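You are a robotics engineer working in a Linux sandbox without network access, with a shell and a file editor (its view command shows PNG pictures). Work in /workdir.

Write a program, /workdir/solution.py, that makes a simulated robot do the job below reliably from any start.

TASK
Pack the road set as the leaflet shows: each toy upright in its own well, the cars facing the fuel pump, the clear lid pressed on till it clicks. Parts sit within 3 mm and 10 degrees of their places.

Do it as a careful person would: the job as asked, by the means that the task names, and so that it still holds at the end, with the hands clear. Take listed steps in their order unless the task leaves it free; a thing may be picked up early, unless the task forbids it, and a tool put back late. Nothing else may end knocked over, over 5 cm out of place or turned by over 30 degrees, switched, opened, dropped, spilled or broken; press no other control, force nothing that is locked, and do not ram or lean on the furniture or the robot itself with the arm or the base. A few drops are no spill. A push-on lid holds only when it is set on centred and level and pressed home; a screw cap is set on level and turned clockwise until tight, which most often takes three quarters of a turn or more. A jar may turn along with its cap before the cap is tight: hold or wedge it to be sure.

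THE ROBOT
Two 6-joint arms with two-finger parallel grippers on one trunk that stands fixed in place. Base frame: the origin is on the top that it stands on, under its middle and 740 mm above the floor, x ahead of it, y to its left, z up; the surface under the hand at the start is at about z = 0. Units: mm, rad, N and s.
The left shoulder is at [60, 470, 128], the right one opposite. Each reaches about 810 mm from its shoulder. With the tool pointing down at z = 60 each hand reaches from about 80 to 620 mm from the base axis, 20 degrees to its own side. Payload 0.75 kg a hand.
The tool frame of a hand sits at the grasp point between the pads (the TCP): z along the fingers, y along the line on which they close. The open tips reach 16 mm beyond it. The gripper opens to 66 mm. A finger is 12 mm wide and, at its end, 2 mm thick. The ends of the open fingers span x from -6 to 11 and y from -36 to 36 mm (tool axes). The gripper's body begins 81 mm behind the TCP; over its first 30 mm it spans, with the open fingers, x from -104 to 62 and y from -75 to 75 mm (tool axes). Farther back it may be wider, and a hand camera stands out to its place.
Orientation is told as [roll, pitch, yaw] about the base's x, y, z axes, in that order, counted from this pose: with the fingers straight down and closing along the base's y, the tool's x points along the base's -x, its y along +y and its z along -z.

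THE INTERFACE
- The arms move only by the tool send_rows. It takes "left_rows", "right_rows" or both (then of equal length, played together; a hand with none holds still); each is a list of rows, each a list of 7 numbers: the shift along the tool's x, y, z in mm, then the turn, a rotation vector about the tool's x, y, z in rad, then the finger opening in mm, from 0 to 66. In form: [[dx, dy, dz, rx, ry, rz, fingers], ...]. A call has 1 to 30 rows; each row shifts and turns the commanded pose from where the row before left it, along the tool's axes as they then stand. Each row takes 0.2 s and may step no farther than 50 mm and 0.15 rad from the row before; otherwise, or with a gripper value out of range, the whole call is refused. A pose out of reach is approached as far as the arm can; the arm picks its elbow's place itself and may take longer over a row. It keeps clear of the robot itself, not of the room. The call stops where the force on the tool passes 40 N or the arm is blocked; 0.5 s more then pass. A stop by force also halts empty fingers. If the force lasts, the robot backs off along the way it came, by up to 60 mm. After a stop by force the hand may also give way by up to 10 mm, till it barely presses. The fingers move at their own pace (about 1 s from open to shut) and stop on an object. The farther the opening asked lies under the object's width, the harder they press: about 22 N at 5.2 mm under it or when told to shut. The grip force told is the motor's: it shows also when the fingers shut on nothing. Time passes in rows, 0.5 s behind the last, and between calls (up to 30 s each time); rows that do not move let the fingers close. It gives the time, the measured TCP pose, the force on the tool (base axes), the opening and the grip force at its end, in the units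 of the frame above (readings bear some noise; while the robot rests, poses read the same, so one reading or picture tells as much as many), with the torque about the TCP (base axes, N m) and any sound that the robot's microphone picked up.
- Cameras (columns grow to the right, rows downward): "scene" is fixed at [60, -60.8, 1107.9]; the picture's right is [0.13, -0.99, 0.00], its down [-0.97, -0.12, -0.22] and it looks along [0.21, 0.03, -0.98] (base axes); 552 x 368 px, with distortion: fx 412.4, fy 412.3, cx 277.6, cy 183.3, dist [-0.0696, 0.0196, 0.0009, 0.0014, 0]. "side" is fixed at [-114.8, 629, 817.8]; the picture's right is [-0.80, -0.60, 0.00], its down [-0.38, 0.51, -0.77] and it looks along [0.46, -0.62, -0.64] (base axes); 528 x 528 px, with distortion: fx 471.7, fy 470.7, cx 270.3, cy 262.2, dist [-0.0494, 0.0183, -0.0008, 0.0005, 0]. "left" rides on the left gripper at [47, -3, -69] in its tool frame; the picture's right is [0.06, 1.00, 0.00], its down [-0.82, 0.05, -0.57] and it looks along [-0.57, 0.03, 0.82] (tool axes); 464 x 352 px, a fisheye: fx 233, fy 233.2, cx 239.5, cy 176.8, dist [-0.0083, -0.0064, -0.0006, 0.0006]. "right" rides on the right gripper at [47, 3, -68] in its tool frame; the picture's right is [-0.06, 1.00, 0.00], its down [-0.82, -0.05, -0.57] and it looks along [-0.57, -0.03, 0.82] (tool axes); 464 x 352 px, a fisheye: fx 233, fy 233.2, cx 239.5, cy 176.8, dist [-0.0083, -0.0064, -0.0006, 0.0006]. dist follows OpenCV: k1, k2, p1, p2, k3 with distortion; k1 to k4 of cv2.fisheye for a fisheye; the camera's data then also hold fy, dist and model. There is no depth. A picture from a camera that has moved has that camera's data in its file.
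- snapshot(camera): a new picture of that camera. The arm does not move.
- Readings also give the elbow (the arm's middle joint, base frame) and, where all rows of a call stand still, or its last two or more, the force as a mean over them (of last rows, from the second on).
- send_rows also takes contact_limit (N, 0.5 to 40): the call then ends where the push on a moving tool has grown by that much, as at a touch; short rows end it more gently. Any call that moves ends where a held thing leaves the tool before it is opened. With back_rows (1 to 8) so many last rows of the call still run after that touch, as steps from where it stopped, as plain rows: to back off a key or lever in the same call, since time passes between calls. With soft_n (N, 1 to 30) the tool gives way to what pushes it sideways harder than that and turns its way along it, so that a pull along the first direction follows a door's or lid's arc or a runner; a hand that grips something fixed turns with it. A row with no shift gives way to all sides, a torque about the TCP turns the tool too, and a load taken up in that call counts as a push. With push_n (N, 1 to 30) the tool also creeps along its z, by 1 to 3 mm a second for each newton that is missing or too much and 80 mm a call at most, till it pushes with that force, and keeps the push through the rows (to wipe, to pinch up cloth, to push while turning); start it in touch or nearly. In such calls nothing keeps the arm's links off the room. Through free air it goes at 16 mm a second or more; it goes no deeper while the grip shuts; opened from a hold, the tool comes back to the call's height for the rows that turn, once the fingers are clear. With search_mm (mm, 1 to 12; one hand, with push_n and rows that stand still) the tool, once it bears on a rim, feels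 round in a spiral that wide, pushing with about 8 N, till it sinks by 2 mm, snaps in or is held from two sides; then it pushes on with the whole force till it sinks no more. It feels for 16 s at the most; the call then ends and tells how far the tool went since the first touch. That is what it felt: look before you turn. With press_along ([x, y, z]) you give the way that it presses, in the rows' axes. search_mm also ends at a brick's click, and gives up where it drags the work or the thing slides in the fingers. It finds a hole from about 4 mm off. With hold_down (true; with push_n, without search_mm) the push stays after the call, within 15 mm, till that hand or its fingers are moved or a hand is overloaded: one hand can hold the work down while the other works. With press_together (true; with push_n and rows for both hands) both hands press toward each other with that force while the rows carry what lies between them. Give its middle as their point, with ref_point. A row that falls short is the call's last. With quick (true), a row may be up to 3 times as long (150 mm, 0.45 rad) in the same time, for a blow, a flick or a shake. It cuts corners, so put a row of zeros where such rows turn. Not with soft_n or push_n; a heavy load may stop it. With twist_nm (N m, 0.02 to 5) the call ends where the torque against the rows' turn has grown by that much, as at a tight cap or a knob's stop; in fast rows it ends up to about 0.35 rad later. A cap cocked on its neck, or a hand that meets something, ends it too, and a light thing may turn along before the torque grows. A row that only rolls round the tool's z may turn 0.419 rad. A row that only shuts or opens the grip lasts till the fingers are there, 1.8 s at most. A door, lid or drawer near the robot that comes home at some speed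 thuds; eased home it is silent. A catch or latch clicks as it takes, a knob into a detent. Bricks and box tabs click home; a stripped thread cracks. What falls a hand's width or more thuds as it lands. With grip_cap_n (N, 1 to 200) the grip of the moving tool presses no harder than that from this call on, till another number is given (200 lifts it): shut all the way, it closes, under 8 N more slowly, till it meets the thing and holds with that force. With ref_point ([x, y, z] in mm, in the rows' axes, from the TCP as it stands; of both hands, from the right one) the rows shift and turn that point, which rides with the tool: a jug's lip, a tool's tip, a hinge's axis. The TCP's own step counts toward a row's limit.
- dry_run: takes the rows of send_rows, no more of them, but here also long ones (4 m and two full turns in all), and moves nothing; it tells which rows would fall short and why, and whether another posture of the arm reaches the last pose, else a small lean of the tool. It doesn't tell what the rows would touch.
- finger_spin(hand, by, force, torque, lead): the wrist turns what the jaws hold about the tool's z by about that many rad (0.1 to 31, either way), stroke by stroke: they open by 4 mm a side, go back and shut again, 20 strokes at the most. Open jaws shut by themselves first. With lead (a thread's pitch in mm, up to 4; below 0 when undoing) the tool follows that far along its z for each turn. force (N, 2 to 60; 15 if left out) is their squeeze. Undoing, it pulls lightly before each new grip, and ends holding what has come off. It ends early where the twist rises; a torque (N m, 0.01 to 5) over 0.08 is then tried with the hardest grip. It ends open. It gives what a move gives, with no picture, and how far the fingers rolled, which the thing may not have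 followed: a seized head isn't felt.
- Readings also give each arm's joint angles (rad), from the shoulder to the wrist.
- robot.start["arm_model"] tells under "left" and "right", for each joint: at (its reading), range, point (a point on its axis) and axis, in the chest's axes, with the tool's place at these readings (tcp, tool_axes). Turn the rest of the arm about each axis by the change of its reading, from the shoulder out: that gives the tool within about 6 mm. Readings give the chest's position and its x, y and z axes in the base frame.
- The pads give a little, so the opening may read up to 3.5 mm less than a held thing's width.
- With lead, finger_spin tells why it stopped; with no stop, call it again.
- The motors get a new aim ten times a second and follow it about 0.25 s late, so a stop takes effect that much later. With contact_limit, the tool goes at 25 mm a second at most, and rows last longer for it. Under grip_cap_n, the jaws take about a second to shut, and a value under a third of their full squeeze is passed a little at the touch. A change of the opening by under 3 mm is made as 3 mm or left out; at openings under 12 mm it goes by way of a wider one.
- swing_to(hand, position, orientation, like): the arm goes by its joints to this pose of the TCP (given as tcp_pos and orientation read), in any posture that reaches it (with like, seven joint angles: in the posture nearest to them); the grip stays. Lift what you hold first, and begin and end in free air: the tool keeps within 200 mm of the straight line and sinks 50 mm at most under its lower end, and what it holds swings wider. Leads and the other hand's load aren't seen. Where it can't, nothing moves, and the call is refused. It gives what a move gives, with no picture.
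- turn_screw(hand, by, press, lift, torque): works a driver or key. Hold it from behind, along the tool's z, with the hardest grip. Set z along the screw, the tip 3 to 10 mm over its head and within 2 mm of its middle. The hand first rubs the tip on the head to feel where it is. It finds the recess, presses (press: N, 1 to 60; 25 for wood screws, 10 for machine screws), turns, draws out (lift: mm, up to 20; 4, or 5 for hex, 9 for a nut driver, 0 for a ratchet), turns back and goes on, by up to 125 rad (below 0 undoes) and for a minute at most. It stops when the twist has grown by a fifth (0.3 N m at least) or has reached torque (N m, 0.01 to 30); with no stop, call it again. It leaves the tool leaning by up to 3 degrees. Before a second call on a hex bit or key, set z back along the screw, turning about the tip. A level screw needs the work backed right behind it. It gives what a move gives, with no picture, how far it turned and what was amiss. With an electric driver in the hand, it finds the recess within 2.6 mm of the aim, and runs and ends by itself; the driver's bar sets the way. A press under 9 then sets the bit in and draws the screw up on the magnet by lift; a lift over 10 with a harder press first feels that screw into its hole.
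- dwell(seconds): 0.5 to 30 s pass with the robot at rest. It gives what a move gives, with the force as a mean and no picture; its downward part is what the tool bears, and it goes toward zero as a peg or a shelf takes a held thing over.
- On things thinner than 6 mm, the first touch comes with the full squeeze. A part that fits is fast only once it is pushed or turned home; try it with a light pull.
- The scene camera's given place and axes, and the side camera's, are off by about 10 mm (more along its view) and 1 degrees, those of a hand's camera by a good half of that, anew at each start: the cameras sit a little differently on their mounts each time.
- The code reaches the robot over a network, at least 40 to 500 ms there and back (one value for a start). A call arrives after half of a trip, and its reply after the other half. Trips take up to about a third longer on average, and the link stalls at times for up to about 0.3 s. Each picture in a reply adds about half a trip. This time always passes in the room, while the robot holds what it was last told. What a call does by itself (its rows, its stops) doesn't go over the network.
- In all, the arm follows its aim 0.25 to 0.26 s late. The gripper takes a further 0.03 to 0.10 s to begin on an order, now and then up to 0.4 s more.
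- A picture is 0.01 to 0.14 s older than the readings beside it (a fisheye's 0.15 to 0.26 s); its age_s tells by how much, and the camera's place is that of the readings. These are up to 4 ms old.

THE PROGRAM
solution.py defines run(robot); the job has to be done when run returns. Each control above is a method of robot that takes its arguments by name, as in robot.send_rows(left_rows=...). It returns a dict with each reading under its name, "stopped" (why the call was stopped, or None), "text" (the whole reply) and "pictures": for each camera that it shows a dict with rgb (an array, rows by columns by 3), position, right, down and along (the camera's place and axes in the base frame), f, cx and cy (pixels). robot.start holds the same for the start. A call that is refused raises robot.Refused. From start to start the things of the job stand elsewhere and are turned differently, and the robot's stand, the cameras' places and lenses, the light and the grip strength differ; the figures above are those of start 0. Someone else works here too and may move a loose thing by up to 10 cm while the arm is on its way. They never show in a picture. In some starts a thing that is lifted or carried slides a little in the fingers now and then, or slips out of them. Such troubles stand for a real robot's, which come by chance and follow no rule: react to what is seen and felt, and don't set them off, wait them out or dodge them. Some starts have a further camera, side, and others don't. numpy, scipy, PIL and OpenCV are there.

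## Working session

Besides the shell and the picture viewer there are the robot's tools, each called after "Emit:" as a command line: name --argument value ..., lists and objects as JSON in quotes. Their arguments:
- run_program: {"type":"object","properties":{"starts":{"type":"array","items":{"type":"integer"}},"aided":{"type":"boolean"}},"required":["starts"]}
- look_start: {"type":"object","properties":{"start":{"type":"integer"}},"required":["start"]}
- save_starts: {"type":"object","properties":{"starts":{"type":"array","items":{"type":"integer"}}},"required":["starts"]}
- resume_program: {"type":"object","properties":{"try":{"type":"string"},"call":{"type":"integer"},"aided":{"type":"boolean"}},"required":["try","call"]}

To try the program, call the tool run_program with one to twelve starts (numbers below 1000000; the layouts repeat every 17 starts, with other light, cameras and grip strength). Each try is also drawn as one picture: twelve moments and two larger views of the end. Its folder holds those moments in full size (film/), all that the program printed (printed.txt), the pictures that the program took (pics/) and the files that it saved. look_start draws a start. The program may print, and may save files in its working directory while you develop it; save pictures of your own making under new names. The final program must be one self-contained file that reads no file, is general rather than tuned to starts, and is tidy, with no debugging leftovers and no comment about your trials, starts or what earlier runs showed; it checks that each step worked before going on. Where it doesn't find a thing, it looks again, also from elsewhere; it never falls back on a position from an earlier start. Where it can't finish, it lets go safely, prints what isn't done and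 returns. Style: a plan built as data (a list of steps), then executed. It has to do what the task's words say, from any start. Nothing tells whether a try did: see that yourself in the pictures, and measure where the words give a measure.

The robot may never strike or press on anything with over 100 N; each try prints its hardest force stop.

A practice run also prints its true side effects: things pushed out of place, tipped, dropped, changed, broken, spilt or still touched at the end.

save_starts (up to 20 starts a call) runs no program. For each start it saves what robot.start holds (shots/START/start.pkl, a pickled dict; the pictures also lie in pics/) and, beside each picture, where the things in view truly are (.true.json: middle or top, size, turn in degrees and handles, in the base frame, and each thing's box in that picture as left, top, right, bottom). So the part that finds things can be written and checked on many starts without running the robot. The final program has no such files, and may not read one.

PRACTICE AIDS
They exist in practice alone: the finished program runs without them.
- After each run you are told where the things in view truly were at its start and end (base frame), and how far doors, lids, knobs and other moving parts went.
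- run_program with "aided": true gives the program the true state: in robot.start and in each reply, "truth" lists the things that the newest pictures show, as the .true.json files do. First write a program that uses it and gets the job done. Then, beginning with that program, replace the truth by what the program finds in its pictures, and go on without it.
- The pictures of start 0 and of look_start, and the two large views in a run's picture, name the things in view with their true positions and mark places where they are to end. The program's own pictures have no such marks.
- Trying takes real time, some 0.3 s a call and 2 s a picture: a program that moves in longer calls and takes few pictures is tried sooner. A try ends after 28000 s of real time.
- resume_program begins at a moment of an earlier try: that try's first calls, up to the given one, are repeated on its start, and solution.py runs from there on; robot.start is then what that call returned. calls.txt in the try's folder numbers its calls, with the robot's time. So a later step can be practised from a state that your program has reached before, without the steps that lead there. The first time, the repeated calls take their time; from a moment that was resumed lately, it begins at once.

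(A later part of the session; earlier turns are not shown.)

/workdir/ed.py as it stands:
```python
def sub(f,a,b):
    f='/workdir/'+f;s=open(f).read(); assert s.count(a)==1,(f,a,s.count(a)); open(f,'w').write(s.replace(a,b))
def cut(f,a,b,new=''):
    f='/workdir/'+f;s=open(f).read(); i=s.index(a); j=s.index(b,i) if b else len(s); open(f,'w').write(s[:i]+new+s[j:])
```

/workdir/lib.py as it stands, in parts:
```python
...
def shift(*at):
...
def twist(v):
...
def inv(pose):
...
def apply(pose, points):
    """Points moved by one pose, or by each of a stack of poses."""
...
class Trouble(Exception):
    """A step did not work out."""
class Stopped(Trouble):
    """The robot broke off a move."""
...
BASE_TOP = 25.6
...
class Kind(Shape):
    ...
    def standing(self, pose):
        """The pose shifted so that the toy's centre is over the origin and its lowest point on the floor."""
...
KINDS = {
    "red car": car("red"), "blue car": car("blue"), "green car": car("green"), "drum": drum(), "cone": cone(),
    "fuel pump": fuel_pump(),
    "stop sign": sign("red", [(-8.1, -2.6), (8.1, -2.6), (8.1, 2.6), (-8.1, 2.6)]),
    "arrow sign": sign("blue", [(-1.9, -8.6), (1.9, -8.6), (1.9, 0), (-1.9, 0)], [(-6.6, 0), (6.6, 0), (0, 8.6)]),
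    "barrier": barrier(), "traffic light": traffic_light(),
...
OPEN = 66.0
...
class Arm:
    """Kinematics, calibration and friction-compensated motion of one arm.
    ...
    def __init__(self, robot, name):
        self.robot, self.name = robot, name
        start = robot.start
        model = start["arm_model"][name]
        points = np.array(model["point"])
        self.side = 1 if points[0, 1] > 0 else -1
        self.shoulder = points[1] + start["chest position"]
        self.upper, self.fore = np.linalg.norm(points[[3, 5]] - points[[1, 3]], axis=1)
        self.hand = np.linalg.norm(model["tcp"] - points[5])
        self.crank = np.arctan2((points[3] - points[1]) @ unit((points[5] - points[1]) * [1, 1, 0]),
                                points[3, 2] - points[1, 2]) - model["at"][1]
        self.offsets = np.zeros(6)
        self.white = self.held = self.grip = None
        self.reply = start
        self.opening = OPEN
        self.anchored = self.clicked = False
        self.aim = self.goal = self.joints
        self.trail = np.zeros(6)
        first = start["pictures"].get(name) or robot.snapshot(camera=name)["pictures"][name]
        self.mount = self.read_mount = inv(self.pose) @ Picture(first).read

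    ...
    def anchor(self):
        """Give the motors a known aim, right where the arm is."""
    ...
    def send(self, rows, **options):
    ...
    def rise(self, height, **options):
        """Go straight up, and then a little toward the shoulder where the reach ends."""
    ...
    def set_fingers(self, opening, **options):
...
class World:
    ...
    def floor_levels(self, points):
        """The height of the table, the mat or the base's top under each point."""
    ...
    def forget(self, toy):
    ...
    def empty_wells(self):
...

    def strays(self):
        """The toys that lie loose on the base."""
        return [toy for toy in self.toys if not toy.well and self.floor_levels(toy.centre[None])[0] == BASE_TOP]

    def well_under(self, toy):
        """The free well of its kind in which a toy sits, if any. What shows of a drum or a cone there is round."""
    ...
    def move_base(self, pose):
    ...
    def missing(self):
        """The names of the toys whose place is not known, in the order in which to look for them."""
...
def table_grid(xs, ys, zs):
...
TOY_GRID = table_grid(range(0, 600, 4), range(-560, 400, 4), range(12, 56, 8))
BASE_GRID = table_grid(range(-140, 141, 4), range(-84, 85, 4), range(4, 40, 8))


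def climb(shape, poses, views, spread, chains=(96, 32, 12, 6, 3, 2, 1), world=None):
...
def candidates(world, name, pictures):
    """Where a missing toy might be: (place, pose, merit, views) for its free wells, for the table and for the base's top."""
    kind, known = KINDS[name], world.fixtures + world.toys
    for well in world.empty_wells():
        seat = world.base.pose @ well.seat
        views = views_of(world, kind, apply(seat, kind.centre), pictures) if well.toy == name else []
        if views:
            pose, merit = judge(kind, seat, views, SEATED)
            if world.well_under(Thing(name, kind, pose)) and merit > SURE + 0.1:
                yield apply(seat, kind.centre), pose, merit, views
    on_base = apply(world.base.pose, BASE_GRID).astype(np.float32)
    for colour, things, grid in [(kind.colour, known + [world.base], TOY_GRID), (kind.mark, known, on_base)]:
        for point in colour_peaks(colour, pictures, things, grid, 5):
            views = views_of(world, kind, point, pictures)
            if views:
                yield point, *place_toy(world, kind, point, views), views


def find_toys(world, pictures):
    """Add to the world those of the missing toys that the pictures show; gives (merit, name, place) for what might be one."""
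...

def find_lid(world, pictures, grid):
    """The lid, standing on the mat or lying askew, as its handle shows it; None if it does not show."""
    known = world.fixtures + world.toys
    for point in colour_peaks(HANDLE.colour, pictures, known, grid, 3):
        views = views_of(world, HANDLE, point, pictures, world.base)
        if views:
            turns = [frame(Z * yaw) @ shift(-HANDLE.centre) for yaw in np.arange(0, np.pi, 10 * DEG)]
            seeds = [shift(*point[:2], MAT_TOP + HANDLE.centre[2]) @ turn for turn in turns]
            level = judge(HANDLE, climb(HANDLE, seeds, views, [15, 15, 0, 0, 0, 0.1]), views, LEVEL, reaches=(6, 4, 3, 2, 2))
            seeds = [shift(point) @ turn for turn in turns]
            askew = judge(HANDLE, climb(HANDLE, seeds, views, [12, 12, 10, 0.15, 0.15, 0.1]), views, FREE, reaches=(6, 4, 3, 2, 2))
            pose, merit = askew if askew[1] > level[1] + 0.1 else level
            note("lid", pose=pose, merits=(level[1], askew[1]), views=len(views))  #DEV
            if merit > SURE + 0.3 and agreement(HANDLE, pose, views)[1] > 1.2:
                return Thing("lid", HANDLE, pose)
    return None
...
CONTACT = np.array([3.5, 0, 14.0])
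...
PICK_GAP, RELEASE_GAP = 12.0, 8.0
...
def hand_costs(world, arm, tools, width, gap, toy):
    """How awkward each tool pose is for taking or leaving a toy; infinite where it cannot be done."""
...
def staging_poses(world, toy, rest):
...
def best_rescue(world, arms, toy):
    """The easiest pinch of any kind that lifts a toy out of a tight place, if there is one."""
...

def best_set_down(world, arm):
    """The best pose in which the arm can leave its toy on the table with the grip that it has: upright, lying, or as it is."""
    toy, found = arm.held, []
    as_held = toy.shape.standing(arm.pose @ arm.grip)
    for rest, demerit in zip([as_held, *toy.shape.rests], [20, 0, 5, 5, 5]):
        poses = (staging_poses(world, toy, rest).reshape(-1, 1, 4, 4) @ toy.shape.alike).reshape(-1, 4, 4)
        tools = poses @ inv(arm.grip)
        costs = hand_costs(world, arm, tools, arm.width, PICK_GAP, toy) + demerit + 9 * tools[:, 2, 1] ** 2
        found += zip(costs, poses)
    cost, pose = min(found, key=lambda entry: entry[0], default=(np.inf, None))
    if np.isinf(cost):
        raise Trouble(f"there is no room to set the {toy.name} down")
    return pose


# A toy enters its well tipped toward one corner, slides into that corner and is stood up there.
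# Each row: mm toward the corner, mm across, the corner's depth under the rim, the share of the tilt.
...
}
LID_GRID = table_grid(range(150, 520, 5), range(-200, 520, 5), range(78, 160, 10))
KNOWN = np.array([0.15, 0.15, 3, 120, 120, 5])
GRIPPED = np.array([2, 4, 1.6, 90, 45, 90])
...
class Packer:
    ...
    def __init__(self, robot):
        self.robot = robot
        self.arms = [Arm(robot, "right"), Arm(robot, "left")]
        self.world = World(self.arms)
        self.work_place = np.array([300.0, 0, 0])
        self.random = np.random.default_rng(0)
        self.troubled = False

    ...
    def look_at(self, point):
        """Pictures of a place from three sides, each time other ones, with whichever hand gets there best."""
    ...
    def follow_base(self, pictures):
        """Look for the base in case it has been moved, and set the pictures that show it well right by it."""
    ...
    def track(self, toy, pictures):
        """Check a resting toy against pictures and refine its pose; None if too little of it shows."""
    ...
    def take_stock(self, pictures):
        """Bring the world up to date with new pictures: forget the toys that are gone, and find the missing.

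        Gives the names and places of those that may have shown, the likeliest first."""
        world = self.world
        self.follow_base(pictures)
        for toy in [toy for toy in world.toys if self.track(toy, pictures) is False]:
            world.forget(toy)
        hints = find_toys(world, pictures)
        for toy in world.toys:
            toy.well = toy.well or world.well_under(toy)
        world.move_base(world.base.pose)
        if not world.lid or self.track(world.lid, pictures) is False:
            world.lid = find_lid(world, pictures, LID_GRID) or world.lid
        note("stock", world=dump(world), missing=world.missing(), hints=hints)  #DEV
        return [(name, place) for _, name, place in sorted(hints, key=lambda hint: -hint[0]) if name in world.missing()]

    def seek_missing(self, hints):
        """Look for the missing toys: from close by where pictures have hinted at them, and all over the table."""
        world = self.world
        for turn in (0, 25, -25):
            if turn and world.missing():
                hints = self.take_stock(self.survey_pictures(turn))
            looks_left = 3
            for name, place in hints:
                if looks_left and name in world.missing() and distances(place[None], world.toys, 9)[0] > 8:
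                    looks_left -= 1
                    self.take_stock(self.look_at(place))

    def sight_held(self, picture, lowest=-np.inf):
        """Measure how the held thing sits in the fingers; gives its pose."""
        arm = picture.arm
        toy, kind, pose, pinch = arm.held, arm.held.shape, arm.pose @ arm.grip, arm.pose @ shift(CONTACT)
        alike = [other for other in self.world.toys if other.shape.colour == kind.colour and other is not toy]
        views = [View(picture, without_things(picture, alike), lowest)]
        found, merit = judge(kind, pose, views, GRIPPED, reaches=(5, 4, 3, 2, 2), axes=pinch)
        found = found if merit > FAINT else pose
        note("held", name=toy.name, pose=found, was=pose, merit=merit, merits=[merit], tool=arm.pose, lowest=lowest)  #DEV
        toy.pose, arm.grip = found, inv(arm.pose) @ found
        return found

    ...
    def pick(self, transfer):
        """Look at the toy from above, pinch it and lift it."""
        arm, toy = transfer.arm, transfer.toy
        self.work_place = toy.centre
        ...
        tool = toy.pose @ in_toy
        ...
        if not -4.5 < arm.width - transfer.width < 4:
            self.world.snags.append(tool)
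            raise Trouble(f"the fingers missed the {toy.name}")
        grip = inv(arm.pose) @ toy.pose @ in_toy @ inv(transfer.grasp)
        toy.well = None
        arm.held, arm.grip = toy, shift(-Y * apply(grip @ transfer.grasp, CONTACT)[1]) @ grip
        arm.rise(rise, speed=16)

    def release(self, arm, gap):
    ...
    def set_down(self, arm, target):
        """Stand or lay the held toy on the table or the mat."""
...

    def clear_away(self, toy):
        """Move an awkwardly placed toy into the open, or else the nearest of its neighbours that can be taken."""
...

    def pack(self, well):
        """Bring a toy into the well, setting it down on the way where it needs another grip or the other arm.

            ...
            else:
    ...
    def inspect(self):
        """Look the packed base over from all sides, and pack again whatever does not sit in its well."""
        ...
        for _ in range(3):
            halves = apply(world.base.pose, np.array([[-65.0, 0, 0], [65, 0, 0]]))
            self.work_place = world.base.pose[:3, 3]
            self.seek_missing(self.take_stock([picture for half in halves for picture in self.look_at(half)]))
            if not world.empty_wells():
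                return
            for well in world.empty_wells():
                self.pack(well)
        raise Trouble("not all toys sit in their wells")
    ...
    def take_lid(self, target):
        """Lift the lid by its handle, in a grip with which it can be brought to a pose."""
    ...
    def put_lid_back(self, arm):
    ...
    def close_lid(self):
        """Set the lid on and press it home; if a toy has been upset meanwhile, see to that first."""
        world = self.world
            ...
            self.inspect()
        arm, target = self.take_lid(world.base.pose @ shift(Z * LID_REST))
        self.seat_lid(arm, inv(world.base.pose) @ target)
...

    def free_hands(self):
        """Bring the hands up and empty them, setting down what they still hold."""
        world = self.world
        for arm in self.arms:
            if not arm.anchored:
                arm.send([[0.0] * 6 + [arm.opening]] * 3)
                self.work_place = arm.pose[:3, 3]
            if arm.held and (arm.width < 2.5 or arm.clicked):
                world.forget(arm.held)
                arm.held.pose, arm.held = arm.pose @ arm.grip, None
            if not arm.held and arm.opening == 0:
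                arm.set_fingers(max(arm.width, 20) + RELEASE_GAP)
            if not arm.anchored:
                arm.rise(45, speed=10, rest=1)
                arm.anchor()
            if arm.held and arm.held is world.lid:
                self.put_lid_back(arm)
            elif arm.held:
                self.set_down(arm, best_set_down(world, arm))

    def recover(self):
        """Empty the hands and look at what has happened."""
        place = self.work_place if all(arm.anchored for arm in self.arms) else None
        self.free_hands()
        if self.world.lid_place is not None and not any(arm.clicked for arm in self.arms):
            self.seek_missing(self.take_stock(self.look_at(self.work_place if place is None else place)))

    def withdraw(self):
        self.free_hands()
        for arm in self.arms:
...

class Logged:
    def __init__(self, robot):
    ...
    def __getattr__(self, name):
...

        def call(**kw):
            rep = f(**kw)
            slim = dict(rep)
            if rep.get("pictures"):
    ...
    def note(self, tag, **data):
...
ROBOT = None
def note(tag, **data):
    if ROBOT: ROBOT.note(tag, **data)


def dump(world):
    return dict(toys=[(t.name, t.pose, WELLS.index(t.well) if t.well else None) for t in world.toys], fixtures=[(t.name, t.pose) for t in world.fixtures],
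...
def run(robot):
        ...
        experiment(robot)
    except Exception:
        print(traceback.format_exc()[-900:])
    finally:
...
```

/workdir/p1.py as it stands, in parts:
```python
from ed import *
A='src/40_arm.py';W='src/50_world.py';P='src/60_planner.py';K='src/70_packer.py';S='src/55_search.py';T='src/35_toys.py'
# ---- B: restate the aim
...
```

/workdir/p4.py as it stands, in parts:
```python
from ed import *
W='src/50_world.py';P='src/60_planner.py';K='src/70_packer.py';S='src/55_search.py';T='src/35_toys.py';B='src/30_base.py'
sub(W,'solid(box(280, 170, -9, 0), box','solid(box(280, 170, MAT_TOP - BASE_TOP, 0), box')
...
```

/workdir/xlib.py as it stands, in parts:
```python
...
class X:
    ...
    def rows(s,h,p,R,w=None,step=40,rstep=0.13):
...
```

```bash
cd /workdir && export OMP_NUM_THREADS=1; cat > p5.py <<'E'
from ed import *
W='src/50_world.py';P='src/60_planner.py';K='src/70_packer.py';S='src/55_search.py';A='src/40_arm.py'
cut(P,'def best_set_down','# A toy enters','''def best_set_down(world, arm):
    """The best pose in which the arm can leave its toy with the grip that it has: upright, lying, as it is, or where it was."""
    toy, found = arm.held, [(100, arm.taken_from)]
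    as_held = toy.shape.standing(arm.pose @ arm.grip)
    for (rest, demerit), drop in itertools.product(zip([as_held, *toy.shape.rests], [20, 0, 5, 5, 5]), (0, 2, 5)):
        poses = shift(Z * drop) @ (staging_poses(world, toy, rest).reshape(-1, 1, 4, 4) @ toy.shape.alike).reshape(-1, 4, 4)
        tools = poses @ inv(arm.grip)
        found += zip(hand_costs(world, arm, tools, arm.width, PICK_GAP, toy) + demerit + 2 * drop + 9 * tools[:, 2, 1] ** 2, poses)
    return min(found, key=lambda entry: entry[0])[1]


''')
sub(A,'self.white = self.held = self.grip = None','self.white = self.held = self.grip = self.taken_from = None')
sub(K,'''        toy.well = None
        arm.held, arm.grip = toy, shift(-Y * apply(grip @ transfer.grasp, CONTACT)[1]) @ grip
''','''        arm.held, arm.grip = toy, shift(-Y * apply(grip @ transfer.grasp, CONTACT)[1]) @ grip
        arm.taken_from, toy.well = arm.pose @ arm.grip, None
''')
sub(K,'''            self.world.snags.append(tool)
''','''            self.world.snags.append(tool)
            self.world.forget(toy)
''')
cut(K,'    def clear_away','    def pack(self','''    def leave_aside(self, arm):
        """Set the held toy down in the open; as it may topple there, it has to be found anew."""
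        toy = arm.held
        self.set_down(arm, best_set_down(self.world, arm))
        self.world.forget(toy)

    def clear_away(self, toy):
        """Move an awkwardly placed toy into the open, or else the nearest of its neighbours that can be taken."""
        world, self.work_place = self.world, toy.centre
        for other in sorted(world.toys, key=lambda other: np.linalg.norm(other.centre - toy.centre)):
            transfer = np.linalg.norm(other.centre - toy.centre) < 65 and best_rescue(world, self.arms, other)
            if transfer:
                note("plan", name=other.name, arm=transfer.arm.name, cost=transfer.cost, well=False, width=transfer.width, tool=transfer.source @ transfer.grasp, source=transfer.source, rescue=transfer.gap)  #DEV
                self.pick(transfer)
                self.leave_aside(transfer.arm)
                self.look_over([self.work_place])
                return
        world.forget(toy)
        raise Trouble(f"there is no way to take the {toy.name}")

''')
sub(K,'''    def sight_held(''','''    def look_over(self, places):
        """Take stock at some places, and then look for whatever is missing."""
        self.seek_missing(self.take_stock([picture for place in places for picture in self.look_at(place)]))

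    def sight_held(''')
cut(K,'''        self.follow_base(pictures)
        for toy in [toy''','''        note("stock"''','''        self.follow_base(pictures)
        if world.lid and self.track(world.lid, pictures) is False:
            world.lid = find_lid(world, pictures) or world.lid
        if world.lid_covers_base():
            self.inspected = False
            return []
        for toy in [toy for toy in world.toys if self.track(toy, pictures) is False]:
            world.forget(toy)
        hints = find_toys(world, pictures)
        for toy in world.toys:
            toy.well = toy.well or world.well_under(toy)
        world.move_base(world.base.pose)
        world.lid = world.lid or find_lid(world, pictures)
''')
sub(K,'''LID_GRID = table_grid(range(150, 520, 5), range(-200, 520, 5), range(78, 160, 10))
''','')
sub(S,'''range(4, 40, 8))
''','''range(4, 40, 8))
LID_GRID = table_grid(range(150, 520, 5), range(-200, 520, 5), range(78, 160, 10))
''')
sub(S,'def find_lid(world, pictures, grid):','def find_lid(world, pictures):')
sub(S,'pictures, known, grid, 3)','pictures, known, LID_GRID, 3)')
sub(K,'self.troubled = False','self.troubled = self.inspected = False')
sub(K,'''            if turn and world.missing():''','''            if turn and world.missing() and not world.lid_covers_base():''')
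sub(W,'''    def strays''','''    def lid_covers_base(self):
        if not self.lid:
            return False
        inside = apply(self.lid.pose, table_grid(range(-135, 136, 27), range(-80, 81, 20), [0]))
        return (self.floor_levels(inside) == BASE_TOP).any()

    def strays''')
cut(K,'''            halves = apply(''','''            for well in world.empty''','''            self.work_place = world.base.pose[:3, 3]
            self.look_over(apply(world.base.pose, np.array([-65 * X, 65 * X])))
            self.inspected = not world.empty_wells()
            if self.inspected:
                return
''')
cut(K,'''        """Set the lid on and press it home; if''','''        arm, target = self.take_lid(world.base''','''        """Set the lid on and press it home. If it has fallen onto the toys, take it off and look them over first."""
        world = self.world
        if any(arm.clicked for arm in self.arms):
            return
        if world.lid_covers_base():
            self.put_lid_back(self.take_lid(world.lid_place)[0])
        if not self.inspected or world.empty_wells():
            self.inspect()
''')
cut(K,'    def free_hands','    def withdraw','''    def free_hands(self):
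        """Bring the hands up and empty them, setting down what they still hold. Gives the places where things may have changed."""
        world, places = self.world, [self.work_place]
        for arm in self.arms:
            if not arm.anchored:
                arm.send([[0.0] * 6 + [arm.opening]] * 3)
                places[0] = self.work_place = arm.pose[:3, 3]
            if arm.held and (arm.width < 2.5 or arm.clicked):
                world.forget(arm.held)
                arm.held.pose, arm.held = arm.pose @ arm.grip, None
            if not arm.held and arm.opening == 0:
                arm.set_fingers(max(arm.width, 20) + RELEASE_GAP)
            if not arm.anchored:
                arm.rise(45, speed=10, rest=1)
                arm.anchor()
            if arm.held and arm.held is world.lid:
                self.put_lid_back(arm)
            elif arm.held:
                self.leave_aside(arm)
                places.append(self.work_place)
        return places

    def recover(self):
        """Empty the hands and look at what has happened."""
        places = self.free_hands()
        if self.world.lid_place is not None and not any(arm.clicked for arm in self.arms):
            self.look_over(places)

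''')
sub('dev.py','''        def call(**kw):
''','''        def call(**kw):
            if len(self.log) > LIMIT: raise Abort()
''')
sub('dev.py','''class Logged:''','''LIMIT = 1100
say = print


def print(*a):
    if "packed" in str(a[0]) or "Not done" in str(a[0]): say(str(" ".join(map(str, a)))[:120])


class Abort(BaseException):
    pass


class Logged:''')
sub('dev.py','''    except Exception:
        print(''','''    except Abort:
        say("ABORTED")
    except Exception:
        say(''')
sub('dev.py','''        if ROBOT: ''' if False else '''    if ROBOT: ROBOT.note(tag, **data)
''','''    if ROBOT:
        ROBOT.note(tag, **data)
        if tag == "trouble" and [n[2]["text"] for n in ROBOT.notes if n[1] == "trouble"].count(data["text"]) > 5: raise Abort()
''')
E
python p5.py; cat > e21.py <<'E'


plain_send = Arm.send
DROPS = dict(rng=None, count=0, lid=0, plan=None)


def faulty_send(self, rows, **options):
    rng = DROPS["rng"] = DROPS["rng"] or np.random.default_rng(int(abs(self.robot.start["pictures"]["scene"]["position"][1]) * 1000) + 1)
    if DROPS["plan"] is None:
        DROPS["plan"] = list(rng.choice([n for n in KINDS], 5, replace=False)) + ["lid"] * (rng.random() < 0.6)
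    if self.held and self.held.name in DROPS["plan"] and not options and len(rows) > 3 and self.opening == 0 and not self.clicked and self.anchored:
        pose, places = self.pose, []
        for row in rows:
            pose = pose @ twist(np.array(row[:6]))
            places.append(pose[:3, 3])
        places = np.array(places)
        lid = self.held.name == "lid"
        over = (abs(places[:, :2] - [354, 20]) < [125, 175]).all(1)
        good = np.flatnonzero((places[:, 2] > 72) & (over | (rng.random() < 0.12)) if not lid else places[:, 1] < 280)
        if len(good) and rng.random() < 0.75:
            DROPS["plan"].remove(self.held.name)
            k = rng.choice(good)
            plain_send(self, rows[:k + 1][:29] + [[0.0] * 6 + [min(self.width + 14, OPEN)]])
            plain_send(self, [[0.0] * 7] * 2)
            self.goal, self.aim, self.anchored = self.joints, self.joints - self.offsets, False
            raise Stopped(f"DROP {self.held.name} at {self.pose[:3, 3].round()}")
    plain_send(self, rows, **options)


Arm.send = faulty_send
E
./build.sh lib.py dev.py; python -m pyflakes lib.py 2>&1 | head; python n1.py 017_start16 485 530 'traffic light' | cut -c1-200; python n1.py 017_start2 565 640 'stop sign' | cut -c1-200 | head -20
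```

```text
python3.13: No module named pyflakes
```

```bash
cd /workdir && cat build.sh && cat dev.py && cat load.py && cat n1.py && cat e21.py && wc -l src/*.py
```

```text
#!/bin/bash
# usage: build.sh out.py [extra files]; concatenates src/*.py
out=$1; shift; cat /workdir/src/[0-9]*.py "$@" > $out


# ------------------------------------------------ development harness
import pickle, time, traceback


LIMIT = 1100
say = print


def print(*a):
    if "packed" in str(a[0]) or "Not done" in str(a[0]): say(str(" ".join(map(str, a)))[:120])


class Abort(BaseException):
    pass


class Logged:
    def __init__(self, robot):
        self.robot, self.start, self.Refused, self.log = robot, robot.start, robot.Refused, []
        self.notes = []

    def __getattr__(self, name):
        f = getattr(self.robot, name)

        def call(**kw):
            if len(self.log) > LIMIT: raise Abort()
            rep = f(**kw)
            slim = dict(rep)
            if rep.get("pictures"):
                slim["pictures"] = {c: {k: v for k, v in p.items() if k != "rgb"} for c, p in rep["pictures"].items()}
            self.log.append((name, kw, slim))
            return rep
        return call

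    def note(self, tag, **data):
        self.notes.append((len(self.log), tag, data))

    def save(self):
        pickle.dump((self.start, self.log, self.notes), open("log.pkl", "wb"))


ROBOT = None


def note(tag, **data):
    if ROBOT:
        ROBOT.note(tag, **data)
        if tag == "trouble" and [n[2]["text"] for n in ROBOT.notes if n[1] == "trouble"].count(data["text"]) > 5: raise Abort()


def dump(world):
    return dict(toys=[(t.name, t.pose, WELLS.index(t.well) if t.well else None) for t in world.toys], fixtures=[(t.name, t.pose) for t in world.fixtures],
                mat=world.mat and world.mat.pose, lid=world.lid and world.lid.pose, base=world.base.pose)


main = run


def experiment(robot):
    main(robot)


def run(robot):
    np.set_printoptions(suppress=True, linewidth=200, precision=2)
    global ROBOT
    robot = ROBOT = Logged(robot)
    try:
        experiment(robot)
    except Abort:
        say("ABORTED")
    except Exception:
        say(traceback.format_exc()[-900:])
    finally:
        robot.save()
from lib import *
import pickle,glob
from PIL import Image
np.set_printoptions(suppress=True,linewidth=170,precision=2)
class Fake: pass
def load(run):
    d=glob.glob(f'/workdir/runs/{run}')[0]
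    st,log,notes=pickle.load(open(d+'/log.pkl','rb'))
    fs=iter(sorted([f for f in glob.glob(d+'/pics/*.png') if not f.split('/')[-1].startswith('000_')],key=lambda f:int(f.split('/')[-1].split('_')[0])))
    for i,(n,kw,rep) in enumerate(log):
        for c,p in (rep.get('pictures') or {}).items():
            f=next(fs);assert f.endswith(c+'.png');p['rgb']=np.array(Image.open(f).convert('RGB'))
    return st,log,notes
def arms_of(st,notes):
    r=Fake();r.start=st;arms={h:Arm(r,h) for h in('right','left')}
    cal=[n for n in notes if n[1]=='cal'][0][2]
    for h,(o,m,rm) in cal['fits'].items(): arms[h].offsets,arms[h].mount,arms[h].read_mount=o,m,rm
    return arms,cal['base']
def pic(log,i,arms):
    c,d=list(log[i][2]['pictures'].items())[0];p=Picture(d);p.index=i
    if c in arms:
        a=arms[c];p.arm=a;p.opening=[l[2][c+'_width'] for l in log[:i] if c+'_width' in l[2]][-1]
        a.reply=[l[2] for l in log[:i] if c+'_width' in l[2]][-1];p.joints=a.joints-a.offsets;p.pose=a.forward(p.joints+a.offsets)@a.mount
    return p
def bgr(p): return np.clip(p.rgb[...,::-1],0,255).astype(np.uint8).copy()
def closeup(p,c,half=45,n=240,up=Z):
    "virtual pinhole view centred on world point c"
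    z=unit(c-p.pose[:3,3]);x=unit(np.cross(z,up));y=np.cross(z,x)
    g=np.linspace(-half,half,n);P=c+g[None,:,None]*x+g[:,None,None]*y
    im=cv2.remap(bgr(p),p.pixels(P).astype(np.float32),None,cv2.INTER_CUBIC)
    def proj(W):
        d=W-p.pose[:3,3];s=np.linalg.norm(c-p.pose[:3,3])/(d@z)
        return (np.stack([d@x*s,d@y*s],-1)+half)*(n-1)/2/half
    return im,proj
from load import *
import sys
TN={'cone':'traffic cone','barrier':'road barrier','drum':'toy drum','red car':'little red car','blue car':'little blue car','green car':'little green car'}
def f(v): return '('+','.join(f'{x:.0f}' for x in v)+')'
def truth(log,i,name,c):
    for j in range(min(i,len(log)-1),-1,-1):
        T=[t for t in log[j][2].get('truth',[]) if t['name']==TN.get(name,name)]
        if T:
            t=min(T,key=lambda t:np.linalg.norm(np.array(t['centre'])-c));return f"T{f(t['centre'])} t{t['tilt']} y{t['yaw']:.0f}"
def est(name,p):
    k=KINDS.get(name,HANDLE);return apply(p,k.centre),f"{f(apply(p,k.centre))} t{np.degrees(np.arccos(np.clip(p[2,2],-1,1))):.0f}"
if __name__=='__main__':
  run,a,b=sys.argv[1],int(sys.argv[2]),int(sys.argv[3]);only=sys.argv[4:]
  st,log,notes=pickle.load(open(f'runs/{run}/log.pkl','rb'))
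  for i,t,d in notes:
    if not a<=i<=b: continue
    if t=='stock':
        s=[]
        for n,p,w in d['world']['toys']:
            if w is None and(n in only or abs(p[0,3]-354)<100 and abs(p[1,3]-20)<155): c,e=est(n,p);s.append(f'{n} {e} {truth(log,i-1,n,c)}')
        print(i,'stock',s,'missing',d['missing'],[(round(m,2),n,f(p)) for m,n,p in d.get('hints',[]) if n in d['missing']][:3])
    elif t in('held','track'):
        if d['name'] in only and not(d.get('packed') and d['merit']>0.4): c,e=est(d['name'],d['pose']);print(i,t,d['name'],e,f"m{d['merit']:.2f}",'packed'*bool(d.get('packed')),truth(log,i-1,d['name'],c))
    elif t=='trouble': print(i,'!!',d['text'][:70])
    elif t=='plan': print(i,'PLAN',d['name'],d['arm'],f"w{d['width']:.1f} c{d['cost']:.1f}",'R' if 'rescue' in d else 'W' if d['well'] else 'S','tool',f(d['tool'][:3,3]),'y',d['tool'][:3,1].round(1))
    elif t=='grip': print(i,f"grip {d['width']:.1f} want {d['want']:.1f}")
    elif t=='at': print(i,'at',f(d['want'][:3,3]),'miss',d['miss'][:3].round(1))


plain_send = Arm.send
DROPS = dict(rng=None, count=0, lid=0, plan=None)


def faulty_send(self, rows, **options):
    rng = DROPS["rng"] = DROPS["rng"] or np.random.default_rng(int(abs(self.robot.start["pictures"]["scene"]["position"][1]) * 1000) + 1)
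    if DROPS["plan"] is None:
        DROPS["plan"] = list(rng.choice([n for n in KINDS], 5, replace=False)) + ["lid"] * (rng.random() < 0.6)
    if self.held and self.held.name in DROPS["plan"] and not options and len(rows) > 3 and self.opening == 0 and not self.clicked and self.anchored:
        pose, places = self.pose, []
        for row in rows:
            pose = pose @ twist(np.array(row[:6]))
            places.append(pose[:3, 3])
        places = np.array(places)
        lid = self.held.name == "lid"
        over = (abs(places[:, :2] - [354, 20]) < [125, 175]).all(1)
        good = np.flatnonzero((places[:, 2] > 72) & (over | (rng.random() < 0.12)) if not lid else places[:, 1] < 280)
        if len(good) and rng.random() < 0.75:
            DROPS["plan"].remove(self.held.name)
            k = rng.choice(good)
            plain_send(self, rows[:k + 1][:29] + [[0.0] * 6 + [min(self.width + 14, OPEN)]])
            plain_send(self, [[0.0] * 7] * 2)
            self.goal, self.aim, self.anchored = self.joints, self.joints - self.offsets, False
            raise Stopped(f"DROP {self.held.name} at {self.pose[:3, 3].round()}")
    plain_send(self, rows, **options)


Arm.send = faulty_send
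   111 src/10_geometry.py
   209 src/20_pictures.py
    47 src/22_colours.py
   176 src/25_shapes.py
   154 src/30_base.py
   100 src/35_toys.py
   190 src/40_arm.py
    50 src/45_calibration.py
   175 src/50_world.py
   229 src/55_search.py
   243 src/60_planner.py
   527 src/70_packer.py
    47 src/90_main.py
  2258 total
```

```bash
cd /workdir && python - <<'E'
from ed import *
sub('dev.py','''def print(*a):
    if "packed"''','''def print(*a, **k):
    if ROBOT is None: say(*a, **k)
    elif "packed"''')
E
./build.sh lib.py dev.py; export OMP_NUM_THREADS=1; python n1.py 017_start16 485 530 'traffic light'; echo; python n1.py 017_start2 565 640 'stop sign'
```

```text
485 PLAN traffic light right w15.0 c3.9 W tool (353,19,68) y [1. 0. 0.]
489 track traffic light (446,-374,40) t1 m0.57  T(443,-380,39) t0 y163
491 at (444,-379,64) miss [-0.3 -0.2  0.1]
492 grip 13.9 want 15.0
498 held traffic light (359,17,73) t21 m0.51  T(360,12,73) t21 y-179
501 held traffic light (353,24,47) t0 m0.71  T(353,19,47) t0 y180
505 track traffic light (353,24,43) t0 m0.27 packed T(353,18,43) t0 y180
505 !! the traffic light does not sit in its well
517 stock [] missing [] []
517 PLAN barrier right w8.0 c3.8 W tool (354,-70,56) y [-1. -0.  0.]
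524 at (404,-308,52) miss [1.3 1.6 0.5]
525 grip 7.0 want 8.0

565 stock ['stop sign (481,79,13) t79 T(485,109,17) t100 y173'] missing [] []
565 PLAN stop sign left w25.0 c10.5 W tool (398,38,62) y [-0. -1.  0.]
568 track stop sign (482,79,13) t79 m0.50  T(485,109,17) t100 y173
570 at (485,96,30) miss [-0.4 -0.5  1.1]
571 grip 23.8 want 25.0
577 held stop sign (410,46,70) t17 m0.27  T(410,57,97) t158 y79
579 held stop sign (411,36,44) t0 m0.43  T(410,38,73) t174 y80
583 track stop sign (411,37,41) t0 m-0.22 packed T(449,31,30) t66 y94
583 !! the stop sign does not sit in its well
594 track stop sign (410,37,41) t1 m-0.07 packed T(449,31,30) t66 y94
594 stock ['stop sign (449,30,32) t67 T(449,31,30) t66 y94'] missing [] []
594 PLAN stop sign left w25.0 c7.3 W tool (401,37,66) y [-0. -1.  0.]
599 at (430,27,51) miss [ 1.7 -0.8 -1.4]
600 grip 23.5 want 25.0
606 held stop sign (411,46,71) t17 m0.60  T(410,46,69) t17 y-91
608 held stop sign (412,37,44) t1 m0.41  T(411,38,42) t0 y-91
612 PLAN arrow sign right w6.7 c4.6 W tool (409,-16,64) y [ 1. -0.  0.]
620 at (480,-369,62) miss [ 1.   0.1 -0.4]
621 grip 4.9 want 6.7
634 PLAN barrier right w8.0 c5.5 W tool (360,106,52) y [ 1. -0.  0.]
639 at (479,-110,49) miss [-0.5 -1.1  0.8]
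640 grip 7.0 want 8.0
```

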